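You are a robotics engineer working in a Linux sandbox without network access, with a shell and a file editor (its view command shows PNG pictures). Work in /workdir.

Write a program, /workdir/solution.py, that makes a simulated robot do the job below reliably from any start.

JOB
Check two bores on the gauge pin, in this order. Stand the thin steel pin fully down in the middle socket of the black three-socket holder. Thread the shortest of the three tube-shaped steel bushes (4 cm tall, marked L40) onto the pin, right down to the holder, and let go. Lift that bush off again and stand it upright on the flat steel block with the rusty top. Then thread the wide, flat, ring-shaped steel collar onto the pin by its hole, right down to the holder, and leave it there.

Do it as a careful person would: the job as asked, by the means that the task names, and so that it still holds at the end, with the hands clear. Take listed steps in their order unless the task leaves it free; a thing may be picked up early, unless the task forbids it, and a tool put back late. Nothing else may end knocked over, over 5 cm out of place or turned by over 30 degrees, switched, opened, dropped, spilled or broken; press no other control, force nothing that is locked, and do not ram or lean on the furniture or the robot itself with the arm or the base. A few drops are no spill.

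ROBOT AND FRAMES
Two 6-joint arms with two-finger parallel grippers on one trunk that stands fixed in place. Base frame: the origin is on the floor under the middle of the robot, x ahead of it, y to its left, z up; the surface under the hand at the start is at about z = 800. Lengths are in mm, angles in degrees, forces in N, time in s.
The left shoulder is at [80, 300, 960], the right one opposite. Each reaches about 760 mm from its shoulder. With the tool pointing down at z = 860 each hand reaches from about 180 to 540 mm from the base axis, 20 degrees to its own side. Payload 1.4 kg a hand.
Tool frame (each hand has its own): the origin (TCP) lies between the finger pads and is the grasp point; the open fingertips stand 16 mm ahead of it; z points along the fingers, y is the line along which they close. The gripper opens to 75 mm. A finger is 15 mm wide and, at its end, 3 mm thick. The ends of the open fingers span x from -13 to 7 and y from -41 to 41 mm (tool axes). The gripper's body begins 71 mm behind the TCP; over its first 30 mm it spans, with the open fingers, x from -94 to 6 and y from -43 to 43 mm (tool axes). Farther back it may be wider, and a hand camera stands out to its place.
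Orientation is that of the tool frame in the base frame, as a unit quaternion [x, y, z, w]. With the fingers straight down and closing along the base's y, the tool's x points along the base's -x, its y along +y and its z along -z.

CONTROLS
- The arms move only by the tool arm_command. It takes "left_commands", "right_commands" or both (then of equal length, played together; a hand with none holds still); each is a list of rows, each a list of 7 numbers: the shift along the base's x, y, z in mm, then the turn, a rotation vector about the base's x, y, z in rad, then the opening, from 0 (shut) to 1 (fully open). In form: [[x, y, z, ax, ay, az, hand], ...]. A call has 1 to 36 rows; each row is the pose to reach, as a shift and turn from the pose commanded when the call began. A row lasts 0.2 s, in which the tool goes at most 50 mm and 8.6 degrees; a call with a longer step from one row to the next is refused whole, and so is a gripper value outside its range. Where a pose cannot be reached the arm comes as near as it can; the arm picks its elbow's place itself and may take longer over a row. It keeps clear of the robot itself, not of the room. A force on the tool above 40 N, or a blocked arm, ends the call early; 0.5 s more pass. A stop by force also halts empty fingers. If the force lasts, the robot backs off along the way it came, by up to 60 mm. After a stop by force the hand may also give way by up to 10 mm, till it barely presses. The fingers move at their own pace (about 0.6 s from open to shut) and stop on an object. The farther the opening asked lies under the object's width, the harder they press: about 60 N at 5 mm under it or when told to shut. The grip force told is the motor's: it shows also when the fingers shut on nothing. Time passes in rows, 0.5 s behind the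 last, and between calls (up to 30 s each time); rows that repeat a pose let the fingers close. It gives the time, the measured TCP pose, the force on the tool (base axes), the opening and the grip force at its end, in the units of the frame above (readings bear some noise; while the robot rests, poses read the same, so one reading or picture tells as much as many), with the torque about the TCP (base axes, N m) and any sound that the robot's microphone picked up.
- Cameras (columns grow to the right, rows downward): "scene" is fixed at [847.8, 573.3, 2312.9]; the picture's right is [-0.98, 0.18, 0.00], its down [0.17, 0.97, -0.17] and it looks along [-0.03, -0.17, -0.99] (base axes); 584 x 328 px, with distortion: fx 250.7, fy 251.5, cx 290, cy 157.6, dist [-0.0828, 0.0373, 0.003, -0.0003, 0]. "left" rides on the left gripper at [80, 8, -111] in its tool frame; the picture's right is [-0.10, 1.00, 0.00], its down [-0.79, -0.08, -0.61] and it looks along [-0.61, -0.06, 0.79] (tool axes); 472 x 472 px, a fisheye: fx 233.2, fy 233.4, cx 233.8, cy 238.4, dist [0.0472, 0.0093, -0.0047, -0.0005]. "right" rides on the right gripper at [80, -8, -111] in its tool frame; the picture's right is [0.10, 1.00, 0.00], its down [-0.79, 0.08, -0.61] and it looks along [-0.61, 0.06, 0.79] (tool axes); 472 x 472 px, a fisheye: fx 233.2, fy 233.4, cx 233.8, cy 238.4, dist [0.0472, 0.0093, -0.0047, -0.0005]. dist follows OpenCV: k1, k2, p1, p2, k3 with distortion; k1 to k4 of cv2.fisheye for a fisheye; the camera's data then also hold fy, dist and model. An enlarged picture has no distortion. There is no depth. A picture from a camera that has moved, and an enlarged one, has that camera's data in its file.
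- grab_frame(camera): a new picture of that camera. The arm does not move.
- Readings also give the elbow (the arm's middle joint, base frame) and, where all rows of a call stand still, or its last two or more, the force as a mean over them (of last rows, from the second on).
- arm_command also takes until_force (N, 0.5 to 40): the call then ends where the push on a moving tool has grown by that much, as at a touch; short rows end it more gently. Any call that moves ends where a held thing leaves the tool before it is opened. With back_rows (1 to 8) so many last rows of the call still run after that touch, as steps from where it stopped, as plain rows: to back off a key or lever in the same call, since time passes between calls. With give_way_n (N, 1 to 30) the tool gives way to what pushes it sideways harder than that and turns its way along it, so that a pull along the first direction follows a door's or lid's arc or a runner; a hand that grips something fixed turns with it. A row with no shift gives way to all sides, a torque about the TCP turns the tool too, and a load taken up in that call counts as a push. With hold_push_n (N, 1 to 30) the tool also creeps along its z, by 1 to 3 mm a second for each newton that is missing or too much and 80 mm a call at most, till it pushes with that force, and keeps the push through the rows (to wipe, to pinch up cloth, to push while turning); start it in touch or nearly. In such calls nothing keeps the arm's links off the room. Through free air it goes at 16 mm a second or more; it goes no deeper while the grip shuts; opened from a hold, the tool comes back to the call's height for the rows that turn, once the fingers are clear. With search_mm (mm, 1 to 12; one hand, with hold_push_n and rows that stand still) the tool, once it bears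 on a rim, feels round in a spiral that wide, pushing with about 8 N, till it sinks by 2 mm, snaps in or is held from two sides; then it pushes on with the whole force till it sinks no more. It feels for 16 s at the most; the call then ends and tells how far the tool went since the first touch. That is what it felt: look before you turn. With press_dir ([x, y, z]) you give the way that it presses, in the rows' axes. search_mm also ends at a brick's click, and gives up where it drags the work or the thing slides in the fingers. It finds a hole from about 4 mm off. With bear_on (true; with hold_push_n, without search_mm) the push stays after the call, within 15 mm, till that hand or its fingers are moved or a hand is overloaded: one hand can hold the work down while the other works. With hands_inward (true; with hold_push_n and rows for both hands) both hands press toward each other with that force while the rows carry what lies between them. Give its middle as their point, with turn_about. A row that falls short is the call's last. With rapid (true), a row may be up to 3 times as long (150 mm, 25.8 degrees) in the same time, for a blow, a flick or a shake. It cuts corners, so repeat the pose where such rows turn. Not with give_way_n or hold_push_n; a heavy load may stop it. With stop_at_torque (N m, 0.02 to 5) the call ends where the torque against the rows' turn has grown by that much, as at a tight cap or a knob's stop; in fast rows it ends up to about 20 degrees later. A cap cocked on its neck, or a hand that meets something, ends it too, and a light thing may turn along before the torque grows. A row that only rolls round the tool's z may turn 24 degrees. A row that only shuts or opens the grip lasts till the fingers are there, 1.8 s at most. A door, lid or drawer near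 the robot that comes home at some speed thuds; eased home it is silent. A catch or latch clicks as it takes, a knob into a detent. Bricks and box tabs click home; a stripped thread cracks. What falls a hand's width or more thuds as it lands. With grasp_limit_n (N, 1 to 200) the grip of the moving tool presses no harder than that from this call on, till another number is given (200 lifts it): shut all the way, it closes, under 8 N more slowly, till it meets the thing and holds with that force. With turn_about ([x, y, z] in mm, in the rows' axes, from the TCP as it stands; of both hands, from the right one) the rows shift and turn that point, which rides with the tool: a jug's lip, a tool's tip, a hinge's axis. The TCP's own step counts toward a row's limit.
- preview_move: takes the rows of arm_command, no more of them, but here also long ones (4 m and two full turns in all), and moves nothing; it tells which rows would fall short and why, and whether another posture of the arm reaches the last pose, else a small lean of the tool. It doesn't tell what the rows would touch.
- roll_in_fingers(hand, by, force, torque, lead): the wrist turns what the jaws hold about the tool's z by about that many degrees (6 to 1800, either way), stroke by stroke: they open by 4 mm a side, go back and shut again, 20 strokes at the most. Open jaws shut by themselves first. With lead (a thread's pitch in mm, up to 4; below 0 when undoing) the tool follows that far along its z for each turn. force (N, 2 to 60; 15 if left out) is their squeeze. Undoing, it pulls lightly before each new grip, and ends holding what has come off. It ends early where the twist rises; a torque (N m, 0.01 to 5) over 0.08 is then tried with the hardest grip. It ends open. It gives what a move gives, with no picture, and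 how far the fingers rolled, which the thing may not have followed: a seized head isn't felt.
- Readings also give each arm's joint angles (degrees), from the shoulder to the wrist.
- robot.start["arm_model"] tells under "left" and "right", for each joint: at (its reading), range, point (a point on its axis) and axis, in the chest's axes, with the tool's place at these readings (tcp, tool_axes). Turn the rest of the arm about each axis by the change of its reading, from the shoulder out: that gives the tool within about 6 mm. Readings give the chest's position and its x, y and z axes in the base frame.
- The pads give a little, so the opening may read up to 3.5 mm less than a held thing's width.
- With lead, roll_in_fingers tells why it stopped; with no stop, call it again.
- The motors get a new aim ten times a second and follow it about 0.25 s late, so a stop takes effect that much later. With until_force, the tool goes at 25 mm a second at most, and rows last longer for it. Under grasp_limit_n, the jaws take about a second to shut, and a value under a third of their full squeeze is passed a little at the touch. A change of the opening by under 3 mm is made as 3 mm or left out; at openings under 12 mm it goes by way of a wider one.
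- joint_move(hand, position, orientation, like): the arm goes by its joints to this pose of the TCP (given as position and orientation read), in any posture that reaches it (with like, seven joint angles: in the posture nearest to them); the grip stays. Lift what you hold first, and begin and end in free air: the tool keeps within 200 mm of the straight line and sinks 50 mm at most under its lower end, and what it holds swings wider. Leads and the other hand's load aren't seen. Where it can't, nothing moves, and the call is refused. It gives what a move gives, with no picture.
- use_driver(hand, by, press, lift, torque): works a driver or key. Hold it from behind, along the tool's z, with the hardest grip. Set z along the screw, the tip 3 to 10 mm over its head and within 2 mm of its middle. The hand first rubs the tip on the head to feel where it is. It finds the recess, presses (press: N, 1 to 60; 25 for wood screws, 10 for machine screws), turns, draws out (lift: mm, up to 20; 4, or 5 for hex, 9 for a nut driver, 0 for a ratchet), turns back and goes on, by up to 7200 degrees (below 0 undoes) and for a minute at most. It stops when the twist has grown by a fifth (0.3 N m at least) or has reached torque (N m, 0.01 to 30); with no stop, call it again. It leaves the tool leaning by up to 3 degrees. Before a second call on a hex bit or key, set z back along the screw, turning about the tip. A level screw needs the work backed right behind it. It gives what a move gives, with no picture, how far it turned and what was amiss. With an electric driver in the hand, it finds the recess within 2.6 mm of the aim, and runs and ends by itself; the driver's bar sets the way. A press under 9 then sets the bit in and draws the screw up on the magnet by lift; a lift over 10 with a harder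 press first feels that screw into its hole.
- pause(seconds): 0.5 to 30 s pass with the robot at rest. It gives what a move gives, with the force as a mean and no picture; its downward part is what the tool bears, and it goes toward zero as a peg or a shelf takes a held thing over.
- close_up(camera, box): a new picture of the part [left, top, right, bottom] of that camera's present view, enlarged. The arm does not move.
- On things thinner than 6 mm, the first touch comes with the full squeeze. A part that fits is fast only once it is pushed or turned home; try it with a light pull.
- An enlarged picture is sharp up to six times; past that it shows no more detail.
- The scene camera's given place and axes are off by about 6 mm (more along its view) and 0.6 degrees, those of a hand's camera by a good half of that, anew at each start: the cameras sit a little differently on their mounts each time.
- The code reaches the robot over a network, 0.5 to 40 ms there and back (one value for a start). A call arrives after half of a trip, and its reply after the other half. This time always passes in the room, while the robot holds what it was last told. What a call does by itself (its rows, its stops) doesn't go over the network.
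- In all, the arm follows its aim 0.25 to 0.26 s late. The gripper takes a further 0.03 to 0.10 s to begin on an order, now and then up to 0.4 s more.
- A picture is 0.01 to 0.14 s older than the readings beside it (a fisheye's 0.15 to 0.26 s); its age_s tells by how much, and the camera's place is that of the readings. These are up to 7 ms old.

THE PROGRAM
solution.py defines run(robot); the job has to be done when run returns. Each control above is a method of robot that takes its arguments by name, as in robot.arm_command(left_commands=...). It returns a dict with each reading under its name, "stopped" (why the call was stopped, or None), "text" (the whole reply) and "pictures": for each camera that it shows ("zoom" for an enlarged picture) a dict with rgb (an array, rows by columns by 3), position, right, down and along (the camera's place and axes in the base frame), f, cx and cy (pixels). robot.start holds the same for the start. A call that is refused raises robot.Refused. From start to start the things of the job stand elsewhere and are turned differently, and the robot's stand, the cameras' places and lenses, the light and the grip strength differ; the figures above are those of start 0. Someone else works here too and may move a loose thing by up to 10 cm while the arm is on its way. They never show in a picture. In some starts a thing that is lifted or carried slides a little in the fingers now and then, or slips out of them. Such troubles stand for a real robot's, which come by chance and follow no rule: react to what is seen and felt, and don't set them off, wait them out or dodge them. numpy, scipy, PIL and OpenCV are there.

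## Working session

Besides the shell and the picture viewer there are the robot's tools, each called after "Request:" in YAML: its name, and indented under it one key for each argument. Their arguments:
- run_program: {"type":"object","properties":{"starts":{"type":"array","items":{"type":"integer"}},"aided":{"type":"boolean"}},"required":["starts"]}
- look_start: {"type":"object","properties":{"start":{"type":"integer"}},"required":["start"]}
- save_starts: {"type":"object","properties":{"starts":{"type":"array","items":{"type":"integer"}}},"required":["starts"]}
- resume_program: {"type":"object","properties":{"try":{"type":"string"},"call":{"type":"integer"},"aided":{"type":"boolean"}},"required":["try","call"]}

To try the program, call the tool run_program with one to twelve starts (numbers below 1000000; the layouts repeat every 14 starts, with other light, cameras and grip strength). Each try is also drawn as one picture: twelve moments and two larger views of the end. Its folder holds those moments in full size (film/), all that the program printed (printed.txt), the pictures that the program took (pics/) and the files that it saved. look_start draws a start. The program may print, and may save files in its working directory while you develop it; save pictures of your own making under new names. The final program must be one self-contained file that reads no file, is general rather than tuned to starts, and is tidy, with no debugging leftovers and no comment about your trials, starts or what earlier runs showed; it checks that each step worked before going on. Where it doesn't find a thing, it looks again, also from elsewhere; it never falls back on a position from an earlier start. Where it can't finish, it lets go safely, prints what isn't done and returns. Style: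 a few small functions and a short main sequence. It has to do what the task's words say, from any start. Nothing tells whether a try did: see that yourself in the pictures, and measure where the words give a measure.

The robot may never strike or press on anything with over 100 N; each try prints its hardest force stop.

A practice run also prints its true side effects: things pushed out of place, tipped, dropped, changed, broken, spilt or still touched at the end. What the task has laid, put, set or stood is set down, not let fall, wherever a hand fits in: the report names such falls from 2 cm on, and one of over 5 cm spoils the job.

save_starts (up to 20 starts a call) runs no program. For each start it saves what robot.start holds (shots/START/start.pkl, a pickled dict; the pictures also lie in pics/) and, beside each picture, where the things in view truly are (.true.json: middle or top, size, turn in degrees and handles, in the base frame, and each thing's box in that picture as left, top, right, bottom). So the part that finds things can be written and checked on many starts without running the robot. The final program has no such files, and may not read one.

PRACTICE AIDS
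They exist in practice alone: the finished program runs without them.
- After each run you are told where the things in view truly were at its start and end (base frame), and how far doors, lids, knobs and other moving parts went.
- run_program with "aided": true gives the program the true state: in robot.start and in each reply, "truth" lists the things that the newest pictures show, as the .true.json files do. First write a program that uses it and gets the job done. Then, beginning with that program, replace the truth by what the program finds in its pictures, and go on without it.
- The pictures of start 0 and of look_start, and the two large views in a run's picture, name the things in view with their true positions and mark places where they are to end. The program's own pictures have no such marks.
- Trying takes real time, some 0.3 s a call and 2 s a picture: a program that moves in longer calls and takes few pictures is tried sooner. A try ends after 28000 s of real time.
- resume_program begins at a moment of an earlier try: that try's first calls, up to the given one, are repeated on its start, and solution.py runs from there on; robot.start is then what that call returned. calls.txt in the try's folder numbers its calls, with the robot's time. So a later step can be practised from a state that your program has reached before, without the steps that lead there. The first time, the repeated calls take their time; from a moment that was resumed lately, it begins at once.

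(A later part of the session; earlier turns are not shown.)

```bash
cd /workdir; cat runs/054_start406/printed.txt; cat runs/054_start406/calls.txt | cut -c1-260 | head -100; ls runs/054_start406 runs/054_start406/pics | head -100
```

```text
Trouble: the pin is not where it seemed to be
Trouble: the left arm was stopped: stopped in row 4 (left hand): the force on the tool passed its limit at 40 N (the readings are from after the stop); the commanded pose is now the measured one
Trouble: the left arm was stopped: stopped in row 3 (left hand): the force on the tool passed its limit at 40 N (the readings are from after the stop); the commanded pose is now the measured one
Trouble: the left arm was stopped: stopped in row 3 (left hand): the force on the tool passed its limit at 40 N (the readings are from after the stop); the commanded pose is now the measured one
Trouble: the left arm was stopped: stopped in row 2 (left hand): the force on the tool passed its limit at 40 N (the readings are from after the stop); the commanded pose is now the measured one
Trouble: the left arm was stopped: stopped in row 4 (left hand): the force on the tool passed its limit at 40 N (the readings are from after the stop); the commanded pose is now the measured one
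Trouble: the left arm was stopped: stopped in row 3 (left hand): the force on the tool passed its limit at 40 N (the readings are from after the stop); the commanded pose is now the measured one
Trouble: the left arm was stopped: stopped in row 4 (left hand): the force on the tool passed its limit at 40 N (the readings are from after the stop); the commanded pose is now the measured one
Trouble: the left arm was stopped: stopped in row 3 (left hand): the force on the tool passed its limit at 40 N (the readings are from after the stop); the commanded pose is now the measured one
Trouble: the left arm was stopped: stopped in row 3 (left hand): the force on the tool passed its limit at 40 N (the readings are from after the stop); the commanded pose is now the measured one
Trouble: the left arm was stopped: stopped in row 2 (left hand): the force on the tool passed its limit at 40 N (the readings are from after the stop); the commanded pose is now the measured one
Trouble: the left arm was stopped: stopped in row 2 (left hand): the force on the tool passed its limit at 40 N (the readings are from after the stop); the commanded pose is now the measured one
Trouble: the left arm was stopped: stopped in row 4 (left hand): the force on the tool passed its limit at 40 N (the readings are from after the stop); the commanded pose is now the measured one
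Trouble: the left arm was stopped: stopped in row 2 (left hand): the force on the tool passed its limit at 40 N (the readings are from after the stop); the commanded pose is now the measured one
Not done: stand the pin in the middle socket; thread the L40 bush onto the pin; stand that bush on the block; thread the collar onto the pin
1 2.4 s arm_command
2 3.4 s pause
3 3.5 s close_up
4 6.7 s arm_command
5 7.8 s pause
6 7.8 s close_up
7 9.8 s arm_command
8 10.8 s pause
9 11.9 s arm_command
10 13.0 s pause
11 13.0 s close_up
12 13.1 s close_up
13 13.1 s close_up
14 13.2 s close_up
15 13.2 s close_up
16 13.3 s close_up
17 34.6 s arm_command
18 35.6 s pause
19 36.7 s pause
20 37.5 s pause
21 38.5 s pause
22 39.6 s pause
23 39.6 s close_up
24 42.5 s pause
25 43.9 s arm_command
26 44.9 s pause
27 46.0 s pause
28 47.1 s arm_command
29 48.1 s pause
30 49.1 s arm_command
31 50.1 s pause
32 51.2 s pause
33 52.1 s arm_command
34 53.1 s pause
35 54.2 s pause
36 55.5 s arm_command
37 56.6 s pause
38 57.6 s pause
39 58.8 s arm_command
40 59.5 s pause
41 60.5 s pause
42 61.4 s arm_command
43 62.9 s arm_command
44 63.9 s pause
45 64.9 s pause
46 66.2 s arm_command
47 67.3 s pause
48 68.3 s pause
49 69.6 s arm_command
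50 70.7 s pause
51 71.7 s pause
52 73.4 s arm_command
53 74.4 s pause
54 75.5 s pause
55 76.5 s pause
56 77.6 s arm_command
57 78.5 s arm_command
58 79.5 s pause
59 80.6 s pause
60 82.1 s arm_command
61 83.1 s pause
62 84.2 s pause
63 85.9 s arm_command
64 86.9 s pause
65 88.0 s pause
66 89.1 s arm_command
67 90.1 s pause
68 91.1 s pause
69 92.2 s pause
70 93.3 s arm_command
71 94.4 s pause
72 95.3 s arm_command
73 96.4 s pause
74 97.4 s pause
75 98.1 s arm_command
76 98.9 s arm_command
77 101.2 s arm_command
78 102.4 s joint_move
79 104.4 s arm_command
80 105.4 s pause
81 106.4 s pause
82 107.4 s arm_command
83 108.5 s arm_command
84 109.6 s pause
runs/054_start406:
calls.txt
film
film.png
pics
printed.txt
solution.py

runs/054_start406/pics:
000_left.json
000_left.png
000_right.json
000_right.png
000_scene.json
000_scene.png
003_zoom.json
003_zoom.png
007_zoom.json
007_zoom.png
013_zoom.json
013_zoom.png
014_zoom.json
014_zoom.png
015_zoom.json
015_zoom.png
016_zoom.json
016_zoom.png
017_zoom.json
017_zoom.png
018_zoom.json
018_zoom.png
026_zoom.json
026_zoom.png
```

View /workdir/runs/054_start406/film.png

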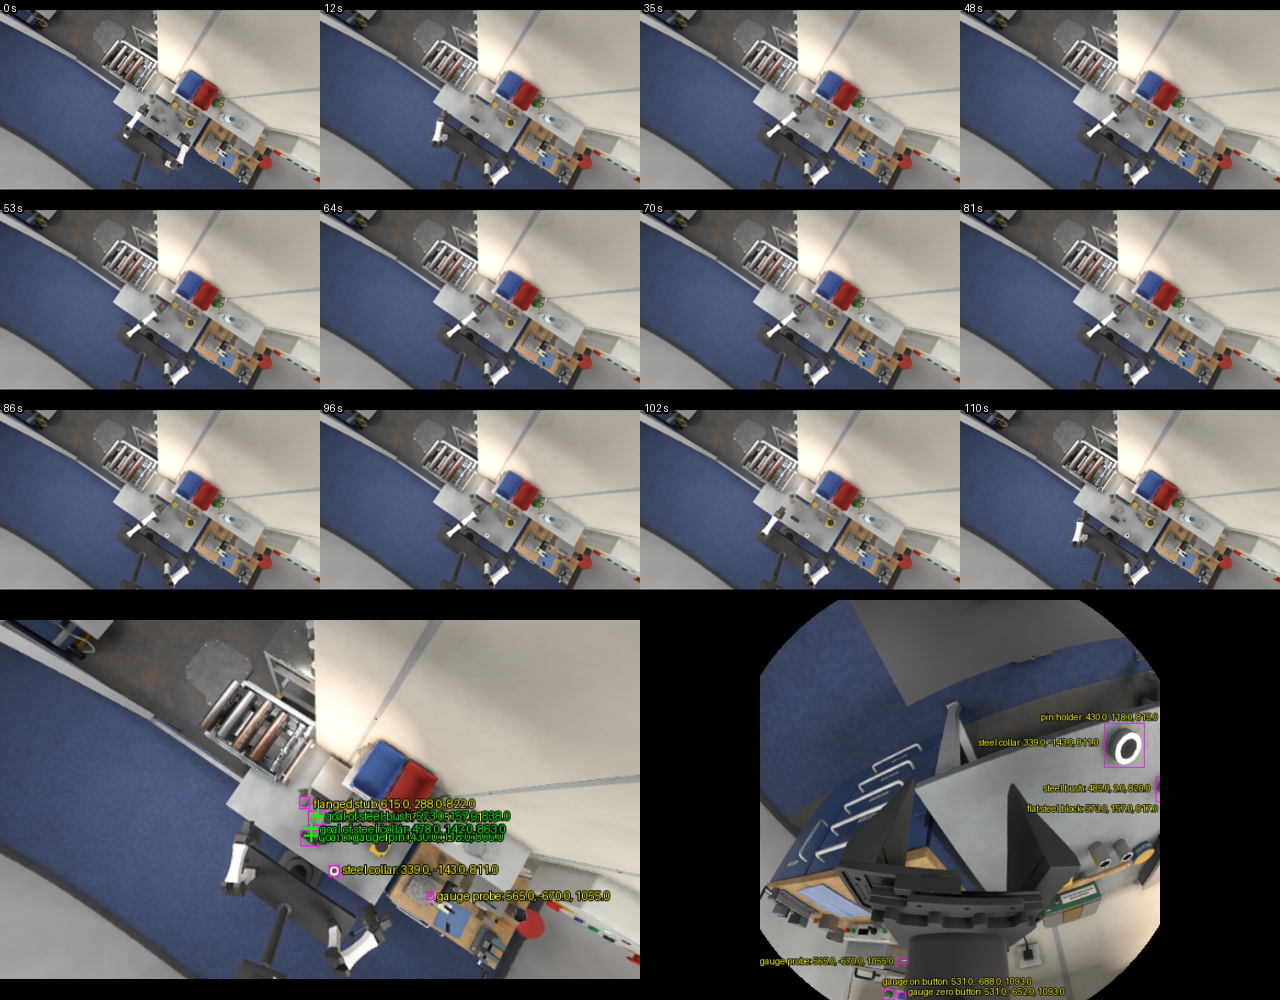

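```bash
cd /workdir; cat src/b_arm.py; wc -l src/*.py
```

```text
# -------------------------------------------------------------------- arms

def tool_axes(yaw, pitch):
    """Fingers down, leaning outward by pitch, heading along yaw (degrees)."""
    return Rotation.from_euler("yz", [180 - pitch, yaw], degrees=True).as_matrix()


def hand_points(gap):
    """Points on the fingers (gap mm apart), the body and the camera, in tool axes."""
    y = gap / 2
    rims = [[(6.5, y + 22, -50), (6.5, y + 7, -9), (6.5, y + 3, 16), (-6.5, y + 3, 16),
             (-36, y + 12, -25), (-90, y + 22, -45), (-94, 0, -71)],
            [(6.5, y, 16), (-6.5, y, 16), (-36, y, -25), (-90, y, -45)],
            [(60, 28, -95), (100, 28, -95), (100, 0, -95)],
            [(100, 28, -95), (100, 28, -130), (100, 0, -130)]]
    points = np.vstack([line(p, q)[::4, :3] for rim in rims for p, q in zip(rim, rim[1:])])
    return np.vstack([points, points * [1, -1, 1]])


OPEN_HAND = hand_points(75)


def by_ends(grip):
    return abs(grip[1, 2]) > 0.7


def width_in(shape, grip):
    """A thing's width between the fingers."""
    return shape.height if by_ends(grip) else 2 * shape.radius


def gap_for(shape, grip, cramped=False):
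    return min(75, width_in(shape, grip) + (10 if cramped else 24))


def aloft(hand, grip):
    """The pose above the hand's in which hand and load clear everything on the table."""
    lowest = min(carry(hand, OPEN_HAND)[:, 2].min(), (hand @ grip)[2, 3])
    return moved(hand, UP * max(0, SAFE - lowest))


class Chain:
    """An arm's kinematics, for many poses at once."""

    def __init__(self, start, side):
        model, chest = start["arm_model"][side], np.array(start["chest position"])
        self.free = np.ptp(model["range"], axis=1) > 0
        self.home, self.limits = (np.radians(model[key])[self.free] for key in ("at", "range"))
        self.points = np.array(model["point"])[self.free] + chest
        self.axes = np.array(model["axis"])[self.free]
        self.tool = pose(model["tcp"] + chest, np.transpose(model["tool_axes"]))

    def forward(self, joints):
        """Tool positions, rotations and Jacobians (a radian counts as 200 mm)."""
        rotation, shift = np.tile(np.eye(3), (len(joints), 1, 1)), np.zeros((len(joints), 3))
        axes, points = [], []
        for axis, point, angles in zip(self.axes, self.points, (joints - self.home).T):
            axes.append(rotation @ axis)
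            points.append(rotation @ point + shift)
            rotation = rotation @ turn(np.outer(angles, axis))
            shift = points[-1] - rotation @ point
        tip = rotation @ self.tool[:3, 3] + shift
        jacobian = np.dstack([np.c_[np.cross(a, tip - p), 200 * a] for a, p in zip(axes, points)])
        return tip, rotation @ self.tool[:3, :3], jacobian

    def strain(self, positions, rotations):
        """A cost per pose: near 0 if it is easy to reach, large if out of reach."""
        joints = np.tile(self.home, (len(positions), 1))
        for _ in range(25):
            tip, rotation, jacobian = self.forward(joints)
            twist = Rotation.from_matrix(rotations @ rotation.swapaxes(1, 2)).as_rotvec()
            miss, back = np.c_[positions - tip, 200 * twist], jacobian.swapaxes(1, 2)
            step = np.linalg.solve(back @ jacobian + 100 * np.eye(6), back @ miss[..., None])[..., 0]
            step /= np.maximum(1, abs(step).max(1, keepdims=True) / 0.4)
            joints = np.clip(joints + step, *self.limits.T)
        room = np.degrees(abs(joints[..., None] - self.limits).min(2))
        wanted = np.array([10, 10, 65, 20, 20, 15])
        return 2 * norm(miss, axis=1) + 15 * (np.maximum(0, 1 - room / wanted) ** 2).sum(1)


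class Arm:
    """An arm whose pose is its reading, corrected by what its camera last saw."""

    def __init__(self, robot, side):
        self.robot, self.side, self.reply = robot, side, robot.start
        self.sign = 1 if side == "left" else -1
        self.chain, self.lens = Chain(robot.start, side), robot.start["pictures"][side]
        self.offset, self.lean = np.zeros(3), np.eye(3)
        self.mount = inv(self.pose) @ camera_pose(self.lens)
        self.gap, self.held, self.grip = 75, None, None
        self.failures = 0  # how often in this step it did not get at the thing

    def read(self, name):
        return np.array(self.reply[f"{self.side}_{name}"])

    @property
    def pose(self):
        rotation = Rotation.from_quat(self.read("orientation")).as_matrix()
        return pose(self.read("position") + self.offset, self.lean @ rotation)

    @property
    def load(self):
        """The pose of the thing in the fingers."""
        return self.pose @ self.grip

    def holds(self):
        """Whether the fingers stand as far apart as the thing in them is wide."""
        return abs(self.read("gripper_width") + 1 - width_in(self.held, self.grip)) < 3

    def fell_short(self):
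        """Whether the last move ended at a pose that the arm can't take."""
        return "out of reach" in self.reply["text"]

    def correct(self, seen, true):
        """Take in that what was seen at one pose truly is at another."""
        fix, before = true @ inv(seen), self.pose[:3, 3]
        self.offset = self.offset + carry(fix, before) - before
        self.lean = fix[:3, :3] @ self.lean
        note("total", self.offset, np.degrees(turn_between(np.eye(4), self.lean)), quiet=norm(turn_between(np.eye(4), self.lean)) < 0.1)
        if self.lean[2, 2] < np.cos(np.radians(12)):
            raise Trouble(f"the {self.side} camera's pictures don't agree with the arm's readings")

    def strain(self, goals):
        return self.chain.strain(goals[:, :3, 3] - self.offset, self.lean.T @ goals[:, :3, :3])

    def follow(self, *goals, step=40):
        """Move along straight lines through the goals, by up to step mm a row."""
        start, rows = self.pose, [np.zeros(6)]
        for goal in goals:
            last, end = rows[-1], np.r_[goal[:3, 3] - start[:3, 3], turn_between(start, goal)]
            count = int(max(norm((end - last)[:3]) / step, norm((end - last)[3:]) / 0.12)) + 1
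            rows += list(np.linspace(last, end, count + 1)[1:])
        commands = [[*map(float, row), self.gap / 75] for row in rows[1:] + rows[-1:]][:36]
        self.reply = self.robot.arm_command(**{f"{self.side}_commands": commands})
        if self.reply["stopped"]:
            raise Trouble(f"the {self.side} arm was stopped: {self.reply['stopped']}")

    def reach(self, goal, step=10):
        """Move to a goal and make up for the lag of the soft joints; a vain push is taken back."""
        push, twist = np.zeros((2, 3))
        for _ in range(4):
            self.follow(goal, step=step)
            miss = (goal - self.pose)[:3, 3]
            if norm(miss) < 1.2 or self.fell_short():
                break
            push, twist = push + miss, twist + turn_between(self.pose, goal)
            if norm(push) > 30:
                note("vain", push, miss)
                return self.follow(moved(self.pose, -push, -twist), step=step)

    def jaws(self, gap):
        self.gap = gap
        self.follow(self.pose)

    def aloft(self, goal):
        return aloft(goal, self.grip if self.held else np.eye(4))

    def heading(self, point):
        """The direction from the shoulder to a point."""
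        return np.arctan2(*(point - self.chain.points[0])[1::-1])

    def rest(self):
        for _ in range(5):
            before = self.read("position")
            self.reply = self.robot.pause(seconds=0.5)
            if norm(self.read("position") - before) < 1:
                break

    def travel(self, goal):
        """Go over the things to above a goal; a wide turn goes by way of an easy posture."""
        if norm(turn_between(self.pose, goal)) > 1.9:
            way = (self.pose + goal)[:3, 3] / 2
            easy = pose(way, tool_axes(np.degrees(self.heading(way)), 25))
            self.follow(self.aloft(self.pose), moved(self.aloft(easy), 20 * UP), step=30)
        goal = self.aloft(goal)
        self.follow(self.aloft(self.pose), goal, step=30)
        if self.fell_short() and max(apart(self.pose, goal), 200 * norm(turn_between(self.pose, goal))) > 50:
            self.unwind()
            self.follow(goal, step=30)
        self.rest()

    def unwind(self):
        """Draw in and up, and go by the joints to the posture of the start."""
        note("unwind", self.side, self.read("joint angles"))
        self.follow(moved(self.pose, turn(UP * self.heading(self.pose[:3, 3])) @ [-50, 0, 50]), step=10)
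        (x, y, z), orientation, joints = (list(map(float, self.robot.start[f"{self.side}_{name}"]))
                                          for name in ("position", "orientation", "joint angles"))
        self.reply = self.robot.joint_move(hand=self.side, position=[x - 40, y, z + 90],
                                           orientation=orientation, like=joints)

    def park(self):
        """Clear the fixed camera's view; a load stays over the table."""
        x, y = (350, 340) if self.held else (230, 400)
        self.travel(pose([x, y * self.sign, 960], tool_axes(30 * self.sign, 0)))

    def view(self, things, margin):
        """An enlarged picture of the things and of margin mm around them."""
        camera = self.pose @ self.mount
        local = np.vstack([carry(inv(camera) @ where, shape.edges((inv(where) @ camera)[:3, 3])[:, :3])
                           for shape, where in things])
        aside = norm(local[:, :2], axis=1, keepdims=True) + 1e-6
        pixels = self.lens["f"] * np.arctan2(aside, local[:, 2:]) * local[:, :2] / aside
        pixels += [self.lens["cx"], self.lens["cy"]]
        half = np.ptp(pixels, axis=0).max() / 2 + self.lens["f"] * margin / norm(local, axis=1).mean()
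        half = np.clip(half, 40, 130)
        middle = np.clip((pixels.min(0) + pixels.max(0)) / 2, half + 10, len(self.lens["rgb"]) - half - 10)
        return View(zoom(self.robot, self.side, middle - half, middle + half), camera)

    def calibrate(self):
        """Find how the camera truly sits on the hand, from the fingers in its picture."""
        view = self.view([(Fingers(), self.pose)], 3)
        quality, fingers = view.find(Fingers(), self.pose, (5, 0.5), 8)
        if quality > FOUND:
            self.mount = inv(fingers) @ view.camera
  438 src/a_vision.py
  216 src/b_arm.py
  266 src/c_bench.py
  360 src/d_steps.py
 1280 total
```

```bash
cd /workdir; cat src/c_bench.py
```

```text
# --------------------------------------------------------------- the bench

class Bench:
    """Where the things are, and the two arms."""

    def __init__(self, robot):
        self.robot = robot
        self.arms = [Arm(robot, "left"), Arm(robot, "right")]
        self.places = {}  # things on the table: their poses
        self.seats = {}  # things on a base: the base and the height over its foot
        self.others = []  # further bushes and the stub's neck, as obstacles
        self.misses = []  # finds that proved wrong
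        self.before = None  # the scene before the present step
        self.vacant = {}  # where things were first taken from the table
        self.refuge = None  # where the held thing can be left

    def where(self, shape):
        if shape not in self.seats:
            return self.places[shape]
        base, height = self.seats[shape]
        return moved(self.places[base], UP * height)

    def obstacles(self, but):
        return self.others + [(shape, self.where(shape))
                              for shape in {*self.places, *self.seats} - {but}]

    def distances(self, shape, points):
        """The points' distances from each thing other than this one."""
        return np.array([other.distance(carry(inv(at), points)) for other, at in self.obstacles(shape)])

    def forget(self, shape):
        self.places.pop(shape, None)
        self.seats.pop(shape, None)

    def views(self, scene):
        """The fixed camera's view, then the free hands' views from place after place."""
        yield scene, (10, 2)
        for arm in (arm for arm in self.arms if not arm.held):
            for x, y in ((380, 240), (450, 220), (450, 50), (380, 30)):
                arm.travel(pose([x, y * arm.sign, 980], tool_axes(-10 * arm.sign, 20)))
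                yield arm.view([(BLOCK, upright(x + 20, y * arm.sign))], 100), (15, 4)
            arm.park()

    def survey(self, *wanted):
        """Find the things on the table anew, looking on until the wanted ones are there."""
        for arm in self.arms:
            arm.park()
        scene = scene_view(self.robot)
        busy = {*self.seats, *(arm.held for arm in self.arms)}
        wanted = {*wanted, *(base for base, _ in self.seats.values())} - busy
        finds = [(0.5, shape, where) for shape, where in self.places.items()]
        for tube in wanted & {PIN, BUSH, COLLAR} if self.before else ():
            finds += self.rated(tube, scene.scan_fallen(tube, (10, 2), self.before))
        self.before = self.before or scene
        for view, slack in self.views(scene):
            bushes = view.scan(BUSH, slack)
            finds += [(0, LONG_BUSH, where) for score, where in bushes if score > 0.5]
            for shape in {HOLDER, BLOCK, STUB, PIN, COLLAR, BUSH} - busy:
                finds += self.rated(shape, bushes if shape is BUSH else view.scan(shape, slack))
            self.sort_out(finds)
            for ring in wanted & {BUSH, COLLAR} if HOLDER in self.places else ():
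                on_pin = moved(self.where(HOLDER), UP * HOLDER.height)
                if scene.find(ring, on_pin, (6, 1), 12, 20)[0] > 0.5:
                    self.forget(ring)
                    self.seats[ring] = HOLDER, HOLDER.height
            note("survey", {s.name: w[:2, 3].round().tolist() + ["lying"] * int(lies(w)) for s, w in self.places.items()}, [w[:2, 3].round().tolist() for s, w in self.others], [s.name for s in self.seats], view=view, fits=self.places.items())
            if wanted <= {*self.places, *self.seats}:
                return
        raise Trouble("not found: " + ", ".join(shape.name for shape in wanted - {*self.places}))

    def rated(self, shape, finds):
        """The finds worth trying, rated down where they are far off or have proved wrong."""
        for score, where in finds:
            doubt = 0.15 * sum(other is shape and abs(abs(at[2, 2]) - abs(where[2, 2])) < 0.2
                               and apart(at, where) < 35 for other, at in self.misses)
            if score > max(0.5, 0.4 + doubt):
                yield score - doubt - norm(where[:2, 3]) / 4000, shape, where

    def sort_out(self, finds):
        """Give each shape its best find that is clear of the others, the bases first."""
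        self.places, self.others = {}, []
        for _, shape, where in sorted(finds, key=lambda find: (isinstance(find[1], Tube), -find[0])):
            where = settled(shape, where)
            foot = np.r_[middle(shape, where)[:2], TABLE + 5]
            if shape in self.places or any(other.distance(carry(inv(at), foot)) < 8
                                           for other, at in [*self.places.items(), *self.others]):
                continue
            if shape is not LONG_BUSH:
                self.places[shape] = where
            if shape in (LONG_BUSH, STUB):
                self.others.append((LONG_BUSH, where))

    def best_pose(self, arm, shape, where, grip):
        """The cost and the hand's pose that best hold a round thing at a place."""
        hand, foot = where @ inv(grip), where[:3, 3]
        goals, asides = hand[None], 0
        if not lies(where):
            asides = np.radians(np.arange(-130, 131, 10))
            spins = arm.heading(foot) + asides - yaw_of(hand) + np.pi
            goals = np.array([swung(hand, foot, UP * spin) for spin in spins])
        cost = self.cost(arm, shape, goals, grip) + 2 * asides ** 2
        return cost.min(), goals[cost.argmin()]

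    def cost(self, arm, shape, goals, grip):
        """How hard each pose of the hand is to reach, and how near it comes to other things."""
        above = np.array([aloft(goal, grip) for goal in goals])
        cost = arm.strain(np.vstack([goals, above])).reshape(2, -1).max(0)
        body = OPEN_HAND[OPEN_HAND[:, 2] < -20]
        cost += [10 * np.exp((TABLE - carry(goal, body)[:, 2].min()) / 8) for goal in goals]
        cost += 10 * np.exp(-np.maximum(self.room(shape, goals, gap_for(shape, grip)), -2) / 5).sum(0)
        narrow = self.room(shape, goals, gap_for(shape, grip, cramped=True))
        return cost + 30 * np.clip(2 - narrow, 0, 10).sum(0)

    def room(self, shape, goals, gap):
        """The hand's distance from each other thing, in each of its poses."""
        points = hand_points(gap)
        points = np.array([carry(goal, points) for goal in goals])
        return self.distances(shape, points).min(2)

    def plan(self, shape, where, target):
        """The cost, arm and grip that best serve both to pick a thing and to put it."""
        options = []
        for arm, grip in product(self.arms, grips(shape, where, target)):
            costs = (self.best_pose(arm, shape, where, grip)[0],
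                     self.best_pose(arm, shape, target, leaned(shape, grip, target))[0])
            options.append((sum(costs) + awkwardness(grip) + 8 * arm.failures, arm, grip))
        return min(options, key=lambda option: option[0])

    def rescue(self, shape, poses):
        """Which of a fallen thing's possible poses to go by, and where to take it.

        It is stood up if the hand can turn so far, else laid where that is easy.
        """
        handy = [upright(max(430, self.where(HOLDER)[0, 3]), y) for y in (250, -250)]
        spots = [self.roomy(shape, spot) for spot in (*self.vacant.values(), *handy)]
        options = [(self.plan(shape, where, spot)[0], where, spot)
                   for where, spot in product(filter(lies, poses), spots)]
        if all(option[0] > 35 for option in options):
            for spot, yaw in product(spots, np.radians(np.arange(0, 360, 20))):
                laid = lying(shape, *spot[:2, 3], yaw)
                onward = self.plan(shape, laid, spot)[0]
                for where in poses:
                    first = self.plan(shape, where, laid)[0] if onward < 30 else 1000
                    options.append((first + onward, where, laid))
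        return min(options, key=lambda option: option[0])[1:]

    def roomy(self, shape, spot):
        """The place with the most room close to a spot, no nearer to the table's edge."""
        near = SPOTS[(norm(SPOTS - spot[:3, 3], axis=1) < 70) & (SPOTS[:, 0] > spot[0, 3] - 15)]
        room = self.distances(shape, near).min(0)
        return pose(near[np.argmax(np.minimum(room, 90) - norm(near - spot[:3, 3], axis=1) / 4)])

    def landmark(self, shape):
        """What is easiest to make out at a thing: its base, a box that it lies against, or itself."""
        if shape in self.seats:
            return self.seats[shape][0]
        where = self.where(shape)
        for other, at in self.places.items() if lies(where) or leans(where) else ():
            if isinstance(other, Box) and other.distance(carry(inv(at), middle(shape, where))) < 50:
                return other
        return shape

    def spot(self, arm, shape):
        """A first, wide look at a thing after travelling there."""
        where = self.where(shape)
        view = arm.view([(shape, where)], 50)
        quality, seen = view.find(shape, where, (7, 3), 55, 160)
        if shape is HOLDER:
            about = upright(0, 0, np.pi, 0)
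            other = view.fit(shape, seen @ about, (3, 2))
            if other[0] > quality:
                (quality, seen), where = other, where @ about
        note("spot", shape.name, quality, view=view, fits=[(shape, seen)], diff=(where, seen))
        if quality < FOUND or abs(middle(shape, seen) - middle(shape, where))[2] > 25:
            self.misses.append((shape, self.places.pop(shape)))
            raise Trouble(f"the {shape.name} is not where it seemed to be")
        self.places[shape] = where if apart(where, seen) < 35 else settled(shape, seen)
        arm.correct(seen, stood(shape, self.where(shape), seen))

    def look(self, arm, shape, load=True):
        """Correct the arm's pose by a thing close by, and its grip by the thing it holds."""
        where, held = self.where(shape), [(arm.held, arm.load)] if arm.held and load else []
        view = arm.view([(shape, where), *held], 8)
        note("view", view=view, fits=[(shape, where), *held], diffs=[(w, w) for _, w in [(shape, where), *held]])
        seen = track(view, shape, where)
        if held:
            arm.grip = inv(arm.pose) @ track_held(view, arm, view.fit(arm.held, arm.load, (3, 2)))
        note("look", np.array([view.fit(s, w, (.1, .1))[0] for s, w in [(shape, seen), *[(h, arm.load) for h, _ in held]]]), view=view, fits=[(shape, seen), *[(h, arm.load) for h, _ in held]], diffs=[(where, seen), *[(w, arm.load) for _, w in held]])
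        arm.correct(seen, stood(shape, where, seen))


def grips(shape, where, target):
    """The poses that a thing may have in the fingers on its way to a target.

    A lying thing is taken with the fingertips: aslant to be stood up,
    across its middle or by its two ends to be laid elsewhere.
    One that is upside down is taken aslant to be laid on its side.
    """
    height, shy, rolls = GRIP_HEIGHT[shape], 0, [0]
    pitches = range(0, 56 if shape is BUSH else 46, 5)
    if lies(where):
        height, shy, pitches = shape.height * 2 / 3, abs(19.5 - shape.radius), (-50, -45)
        if lies(target):
            height, pitches, rolls = shape.height / 2, (-90, -75, -60, -45), (0, np.pi / 2)
    elif not stands(where):
        height, pitches = shape.height - height, (-135, -130)
    hands = [pose(UP * (height + max(0, pitch - 46)), turn([roll, 0, 0]) @ tool_axes(0, pitch))
             for pitch, roll in product(pitches, rolls)]
    return [inv(hand @ pose(-UP * shy)) for hand in hands]


def pitch_of(grip):
    """How far the fingers lean outward when the thing in them is upright."""
    return np.degrees(np.copysign(np.arccos(np.clip(-grip[2, 2], -1, 1)), -grip[0, 2]))


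def awkwardness(grip):
    """A cost for grips that give the camera a flat view of the table, or none of the tube's faces."""
    pitch = pitch_of(grip)
    return abs(pitch) / 20 + max(0, pitch - 45) + 40 * by_ends(grip)


def leaned(shape, grip, target):
    """The grip to plan with, so that a thing comes to its target leaning where that helps.

    The pin enters its tight socket aslant; a wider tube that is put on the table
    drops flat by itself, which keeps a steep hand off the table.
    """
    if lies(target):
        lean = max(0, -120 - pitch_of(grip))
    elif target[2, 3] > TABLE:
        lean = 10 * (shape is PIN)
    else:
        lean = (np.clip(pitch_of(grip), -30, 40) - pitch_of(grip)) * (shape is not PIN)
    return moved(grip, 0, [0, np.radians(lean), 0])


def stood(shape, where, seen):
    """A thing's place, with a round thing turned as it was seen."""
    return pose(where[:3, 3], righted(seen, where[:3, 2])[:3, :3]) if isinstance(shape, Tube) else where


def track(view, shape, guess):
    """A thing's pose near a guess; after a poor fit it is sought more widely."""
    expected = view.find(shape, guess, (3, 2), 10, 20)
    return choose(shape, expected, [view.find(shape, guess, (7, 3), 15, 100)] if expected[0] < 0.6 else [])


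def track_held(view, arm, expected):
    """The held thing's pose; it may have slid down from the expected fit, or swung between the pads."""
    hand, angles = arm.pose, np.radians(range(-15, 16, 5))
    swings = [swung(arm.load, hand[:3, 3], hand[:3, 1] * angle) for angle in angles]
    starts = [start for slide in range(-6, 25, 3)
              for start in view.seek(arm.held, [moved(at, -UP * slide) for at in swings], 4)[:1]]
    return choose(arm.held, expected, [view.fit(arm.held, start, (4, 6)) for start in starts])


def choose(shape, expected, others):
    """The pose of the expected fit, unless another is clearly better."""
    quality, seen = max([expected, *others], key=lambda fit: fit[0] + 0.08 * (fit is expected))
    note("wider", shape.name, expected[0], quality, diff=(expected[1], seen), quiet=seen is expected[1])
    if quality < FOUND:
        raise Trouble(f"lost sight of the {shape.name}")
    return seen
```

```bash
cd /workdir; cat src/d_steps.py; cat tmp/wrapper.py; cat tmp/show.py
```

```text
# ---------------------------------------------------------------- handling

def approach(bench, arm, shape, grip):
    """Bring the open fingers round a thing; returns the thing's pose for this grip."""
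    arm.gap = gap_for(shape, grip)
    arm.travel(bench.best_pose(arm, shape, bench.where(shape), grip)[1])
    bench.spot(arm, bench.landmark(shape))
    where = bench.where(shape)
    _, goal = bench.best_pose(arm, shape, where, grip)
    arm.gap = gap_for(shape, grip, cramped=bench.room(shape, [goal], arm.gap).min() < 2)
    top = middle(shape, where)[2] + (shape.radius if lies(where) else shape.height / 2)
    arm.reach(moved(goal, UP * (top + 28 - goal[2, 3])))
    bench.look(arm, shape)
    for good in (2.5, 3, 4, 5):
        arm.reach(goal)
        bench.look(arm, shape)
        miss = norm(arm.pose[:3, 3] - goal[:3, 3])
        note("grasp error", arm.pose[:3, 3] - goal[:3, 3])
        if miss < good:
            return goal @ grip
        if miss > 15:
            break
    if not arm.failures:
        bench.forget(shape)  # one such failure casts no doubt on the find
    arm.failures += 1
    raise Trouble(f"the fingers don't get round the {shape.name}")


def tip_back(bench, shape):
    """Push a leaning tube's raised face with the shut fingertips till it drops back on its foot."""
    where = bench.where(shape)
    toward = turn(UP * yaw_of(where, 2))[:, 0]
    start = upright(*(middle(shape, where) + 32 * toward)[:2], z=TABLE + 45)
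    tips = [inv(pose(0, tool_axes(0, pitch)) @ pose(-16 * UP)) for pitch in (15, 30, 45)]
    _, goal, arm = min(((*bench.best_pose(arm, shape, start, tip), arm)
                        for arm, tip in product(bench.arms, tips)), key=lambda option: option[0])
    note("tip", arm.side, goal[:3, 3], goal[:3, 2], toward)
    arm.gap = 0
    arm.travel(goal)
    bench.spot(arm, bench.landmark(shape))
    arm.reach(goal)
    arm.follow(moved(goal, -55 * toward), step=3)
    lift(arm)
    bench.misses.append((shape, bench.places.pop(shape)))


def labelled_half(arm, where):
    """Look round the bush for its label: 0 if it is on the lower half, 1 on the upper, else None."""
    centre, pitches = middle(BUSH, where), np.arange(0, 51, 10)
    heading = np.degrees(arm.heading(centre))
    for roll in (0, 1.8, -1.8):
        goals = np.array([arm.aloft(pose(centre, tool_axes(heading, pitch)) @ upright(0, 0, roll, -100))
                          for pitch in pitches])
        cost = arm.strain(goals) + pitches / 10
        if cost.min() < 25:
            arm.travel(goals[cost.argmin()])
            view = arm.view([(BUSH, where)], 50)
            quality, seen = view.find(BUSH, where, (7, 3), 55, 160)
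            ink = view.ink(BUSH, seen)
            note("round", arm.side, roll, pitches[cost.argmin()], cost.min(), quality, np.array(ink) * 100, view=view, fits=[(BUSH, seen)], diff=(where, seen))
            if quality > 0.5 and abs(middle(BUSH, seen) - centre)[2] < 25 and max(ink) > 2 * min(ink):
                return np.argmax(ink)
    return None


def possible_poses(bench, shape):
    """A thing's pose, or two if it lies and its ends can't be told apart.

    A bush that has been in the fingers may have turned over; its label belongs on its lower half.
    """
    where = bench.where(shape)
    if shape in bench.seats or (lies(where) and where is bench.refuge):
        return [where]
    poses = [where, reverse(shape, where)]
    if shape is BUSH and shape in bench.vacant:
        for arm in sorted(bench.arms, key=lambda arm: -arm.sign * where[1, 3]):
            half = labelled_half(arm, where)
            arm.park()
            if half is not None:
                return [poses[half]]
    return poses if lies(where) else [where]


def pick(bench, shape, target):
    """Take a thing with the arm and grip that suit its target; returns the arm."""
    loose, poses = shape not in bench.seats, possible_poses(bench, shape)
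    if not stands(poses[0]):
        bench.places[shape], target = bench.rescue(shape, poses)
        bench.refuge = target
    expected = bench.where(shape)
    cost, arm, grip = bench.plan(shape, expected, target)
    note("plan", shape.name, arm.side, cost, "pitch", pitch_of(grip), target[:3, 3].round(), lies(target))
    try:
        if cost > 100:
            raise Trouble(f"no hand gets at the {shape.name}")
        where = approach(bench, arm, shape, grip)
        if shape is BUSH and loose and stands(where) and is_longer(arm, where):
            raise Trouble("this bush is one of the longer two")
        grasp(arm, shape, where)
    except Trouble:
        if shape in bench.places:
            bench.misses.append((shape, expected))
        raise
    finally:
        bench.forget(shape)
    if loose:
        bench.vacant.setdefault(shape, upright(*where[:2, 3]))
    if loose and stands(where):
        bench.refuge = upright(*where[:2, 3])
    if shape is BUSH:
        bench.misses += [(BUSH, at) for _, at in bench.others] * 4
    lift(arm, threaded=not loose)
    return arm


def grasp(arm, shape, where):
    arm.held, arm.grip = shape, inv(arm.pose) @ where
    arm.jaws(0)
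    note("width", arm.read("gripper_width"))
    if not arm.holds():
        raise Trouble(f"missed the {shape.name}")


def lift(arm, threaded=False):
    """Rise clear of the things; short steps keep a threaded bore off the pin."""
    start = arm.pose
    for rise in (4, 9, 15, 22, 30, 38) if threaded else ():
        arm.follow(moved(start, UP * rise), step=5)
        note("rise", arm.pose[:3, 3] - start[:3, 3])
    arm.follow(arm.aloft(arm.pose), step=10)


def is_longer(arm, where):
    """Whether the bush between the open fingers looks more like one of the longer two."""
    things = [(bush, moved(where, UP * (BUSH.height - bush.height))) for bush in BUSHES]
    view = arm.view(things, 5)
    qualities = [view.fit(bush, at, (1, 1))[0] for bush, at in things]
    note("lengths", np.array(qualities), view=view, fits=things[:1])
    return max(qualities) > qualities[0] + 0.01


def check_grip(arm):
    """Find the held thing in the fingers, where it may have slid."""
    view = arm.view([(arm.held, arm.load)], 20)
    seen = track_held(view, arm, view.find(arm.held, arm.load, (4, 6), 18))
    note("grip", view.fit(arm.held, seen, (.1, .1))[0], view=view, fits=[(arm.held, seen)], diff=(arm.load, seen))
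    arm.grip = inv(arm.pose) @ stood(arm.held, seen, arm.load)


def lower(bench, arm, base, foot, entry, room):
    """Lower the held thing's foot to a point in short steps, steering by sight.

    It passes the height of entry only within room mm of the middle.
    """
    bench.look(arm, base)
    offset = arm.offset  # it changes as far as the base is dragged along
    for _ in range(30):
        height, aside, push = arm.load[2, 3], apart(arm.load, pose(foot)), arm.read("force")[2]
        note("lower", arm.load[:3, 3] - foot, np.degrees(arm.load[:2, 2]), arm.read("force"))
        if height - foot[2] < (5 if push > 6 else 2) and aside < room + 3:
            return
        if push > 12 or norm((arm.offset - offset)[:2]) > 9:
            break
        if height < entry - 2:
            goal = max(height - 12, foot[2] - 1)
        elif aside < room:
            goal = max(height - 10, min(entry + 2, height - 4), foot[2] - 1)
        else:
            goal = min(height, max(height - 10, (height + entry + 4) / 2))
        grip = leaned(arm.held, arm.grip, pose(foot))
        arm.follow(pose([*foot[:2], goal], righted(arm.pose @ grip)[:3, :3]) @ inv(grip), step=5)
        bench.look(arm, base)
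    raise Trouble(f"the {arm.held.name} doesn't go down on the {base.name}")


def dip(bench, arm, mouth, inward):
    """Slide the leaning pin's low edge along the socket's mouth till it catches."""
    offset = arm.offset
    for _ in range(14):
        miss = mouth - arm.load[:3, 3]
        short, height, drag = miss @ inward, -miss[2], norm(arm.offset - offset)
        note("dip", np.array([short, miss @ arm.pose[:3, 1], height]), arm.read("force"))
        note("drag", arm.offset - offset)
        if height < -0.5 and (short < 1 - height / 2 or drag > 6):
            return
        if short < -0.8 or drag > 12:
            break
        ahead = min(2, 4 - short) if height < 1.5 else -short
        shift = miss * [1, 1, 0] + ahead * inward - UP * (height + 1 if height > 1.2 else 0.7)
        arm.follow(moved(arm.pose, shift), step=2)
        bench.look(arm, HOLDER, load=False)
    raise Trouble("the pin doesn't catch in the socket")


def sink(bench, arm, mouth, floor):
    """Right the dipped pin about the socket's mouth and let it down.

    If it jams, its lean is misjudged; then its top is brought over the mouth instead.
    """
    aim, jammed = arm.load[2, 3], False
    for drop in (2, 3, 4, 5, 6, 6, 5, 4, 3):
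        left, behind = arm.load[2, 3] - floor, arm.load[2, 3] - aim
        if left < 1 or arm.load[2, 3] > mouth[2] + 1:
            break
        drop, jammed = min(drop, left + 1, 12 - behind), jammed or behind > 7
        aim -= drop
        axis = carry(arm.load, UP * PIN.height) - mouth if jammed else arm.load[:3, 2]
        righting = np.cross(axis, UP) / norm(axis)
        righting /= max(1, norm(righting) / np.radians(4))
        shares = np.linspace(0, 1, int(norm(righting) / 0.025) + 2)[1:]
        arm.follow(*(moved(swung(arm.pose, mouth, righting * share), -UP * drop * share)
                     for share in shares), step=2)
        bench.look(arm, HOLDER, load=False)
        note("sink", arm.load[:3, 3] - mouth, np.degrees(arm.load[:2, 2]), arm.read("force"))
    if arm.load[2, 3] > mouth[2] - 10:
        raise Trouble("the pin doesn't go down its socket")


def let_go(arm):
    gap, arm.held = gap_for(arm.held, arm.grip), None
    arm.jaws(gap)
    lift(arm)


def put(bench, arm, base, height):
    shape = arm.held
    check_grip(arm)
    above = moved(bench.where(base), UP * height)
    arm.travel(bench.best_pose(arm, shape, above, leaned(shape, arm.grip, above))[1])
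    bench.spot(arm, base)
    check_grip(arm)
    seat = bench.where(base)[:3, 3] + UP * height
    if shape is PIN:
        mouth, inward = seat + UP * (base.height - height), np.cross(UP, arm.pose[:3, 1])
        lower(bench, arm, base, mouth - 4.5 * inward + 0.7 * UP, mouth[2], 2.5)
        dip(bench, arm, mouth, inward)
        sink(bench, arm, mouth, seat[2])
    elif base is HOLDER:
        lower(bench, arm, base, seat, bench.where(PIN)[2, 3] + PIN.height, (shape.bore - PIN.radius) / 2)
    else:
        lower(bench, arm, base, seat, seat[2], 4)
    arm.follow(moved(arm.pose, UP * max(-5, seat[2] - 2 - arm.load[2, 3])), step=2)
    bench.seats[shape] = base, height
    let_go(arm)
    check_seat(bench, arm, shape)


def check_seat(bench, arm, shape):
    """See that a thing stands fully down where it was put."""
    base, height = bench.seats[shape]
    shown = Tube(shape.name, shape.tone, shape.radius, shape.bore, shape.height + height - base.height)
    for _ in range(3):
        view = arm.view([(base, bench.where(base)), (shape, bench.where(shape))], 20)
        top = view.find(base, bench.where(base), (6, 3), 20)[1] @ pose(UP * base.height)
        quality, seen = view.find(shown, top, (3, 0.5), 15)
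        note("seat", shape.name, quality, view=view, fits=[(shown, seen)], diff=(top, seen))
        x, y, z = (inv(top) @ seen)[:3, 3]
        if quality > 0.5 and abs(z) < 5 and np.hypot(x, y) < max(0, shape.bore - PIN.radius) + 5:
            return
        arm.follow(moved(arm.pose, 15 * UP))
        arm.rest()
    if quality > 0.5 and z > 0:
        bench.seats[shape] = base, height + z
    raise Trouble(f"the {shape.name} doesn't stand right on the {base.name}")


def recover(arm):
    """Get clear of the things after trouble, keeping hold of what is still in the fingers."""
    arm.offset, arm.lean = np.zeros(3), np.eye(3)
    arm.rest()
    if arm.held and not arm.holds():
        let_go(arm)
    else:
        lift(arm)


def set_aside(bench, arm):
    """Leave the held thing on a free spot of the table, lowering it by feel."""
    shape, spot = arm.held, bench.refuge
    for look in (not by_ends(arm.grip), False):
        _, goal = bench.best_pose(arm, shape, spot, leaned(shape, arm.grip, spot))
        arm.travel(goal)
        if look:
            check_grip(arm)
    arm.reach(moved(goal, 24 * UP))
    for _ in range(12):
        arm.follow(pose([*goal[:2, 3], arm.pose[2, 3] - 4], goal[:3, :3]), step=2)
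        note("aside", arm.pose[:3, 3] - goal[:3, 3], np.degrees(arm.load[:2, 2]), arm.read("force"))
        if arm.read("force")[2] > 3.5:
            break
    bench.places[shape] = spot
    let_go(arm)


# ------------------------------------------------------------------ the job

def transfer(bench, shape, base, height):
    """Take a thing and stand it so high over a base's foot; a poor grip is changed on the table."""
    arm = next((arm for arm in bench.arms if arm.held), None)
    if not arm or base not in bench.places:
        bench.survey(shape, base)
    if not arm and leans(bench.where(shape)):
        tip_back(bench, shape)
        raise Trouble(f"the {shape.name} was leaning")
    for _ in range(6):
        arm = arm or pick(bench, shape, moved(bench.where(base), UP * height))
        if -15 < pitch_of(arm.grip) < 62:
            return put(bench, arm, base, height)
        set_aside(bench, arm)
        arm.park()
        arm = None
    raise Trouble(f"no good grip on the {shape.name}")


def begin(bench):
    for arm in bench.arms:
        arm.park()
        arm.calibrate()


def finish(bench):
    for arm in bench.arms:
        recover(arm)
        if arm.held:
            set_aside(bench, arm)
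        arm.park()


def persist(bench, action, *arguments):
    """Try an action a few times, clearing up after trouble; tells whether it worked."""
    bench.before = None
    for arm in bench.arms:
        arm.failures = 0
    for attempt in range(10):
        try:
            for arm in bench.arms if attempt else ():
                recover(arm)
            action(bench, *arguments)
            return True
        except (Trouble, bench.robot.Refused) as trouble:
            print(f"Trouble: {trouble}")
            note("TROUBLE", trouble)
    return False


STEPS = [("stand the pin in the middle socket", PIN, HOLDER, 6),
         ("thread the L40 bush onto the pin", BUSH, HOLDER, HOLDER.height),
         ("stand that bush on the block", BUSH, BLOCK, BLOCK.height),
         ("thread the collar onto the pin", COLLAR, HOLDER, HOLDER.height)]


def run(robot):
    bench, steps = Bench(robot), list(STEPS)
    persist(bench, begin)
    while steps and persist(bench, transfer, *steps[0][1:]):
        steps.pop(0)
    persist(bench, finish)
    print("Not done: " + "; ".join(step[0] for step in steps) if steps else "Done.")
import sys; sys.path.insert(0,'/workdir')
import dev,time
NS=dev.load()
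def run(robot):
    R=dev.Rec(robot); t=time.time()
    try: NS['run'](R)
    finally: R.save(); print(round(time.time()-t),dev.STATE['n'])
import sys,glob,os; sys.path.insert(0,'/workdir')
from lib import *
d=sorted(glob.glob(f'runs/{sys.argv[1]}*'))[-1]
fs=sorted(glob.glob(d+'/v*.jpg'))
if sys.argv[2:]: fs=[f for f in fs if os.path.basename(f)[1:4].lstrip('0') in sys.argv[2:]]
ims=[cv2.imread(f)[:,:,::-1] for f in fs]; ims=[i for i in ims if i.shape[1]<600 or len(ims)<3]
sheet(ims,min(4,len(ims)),'tmp/a.png',0.75)
```

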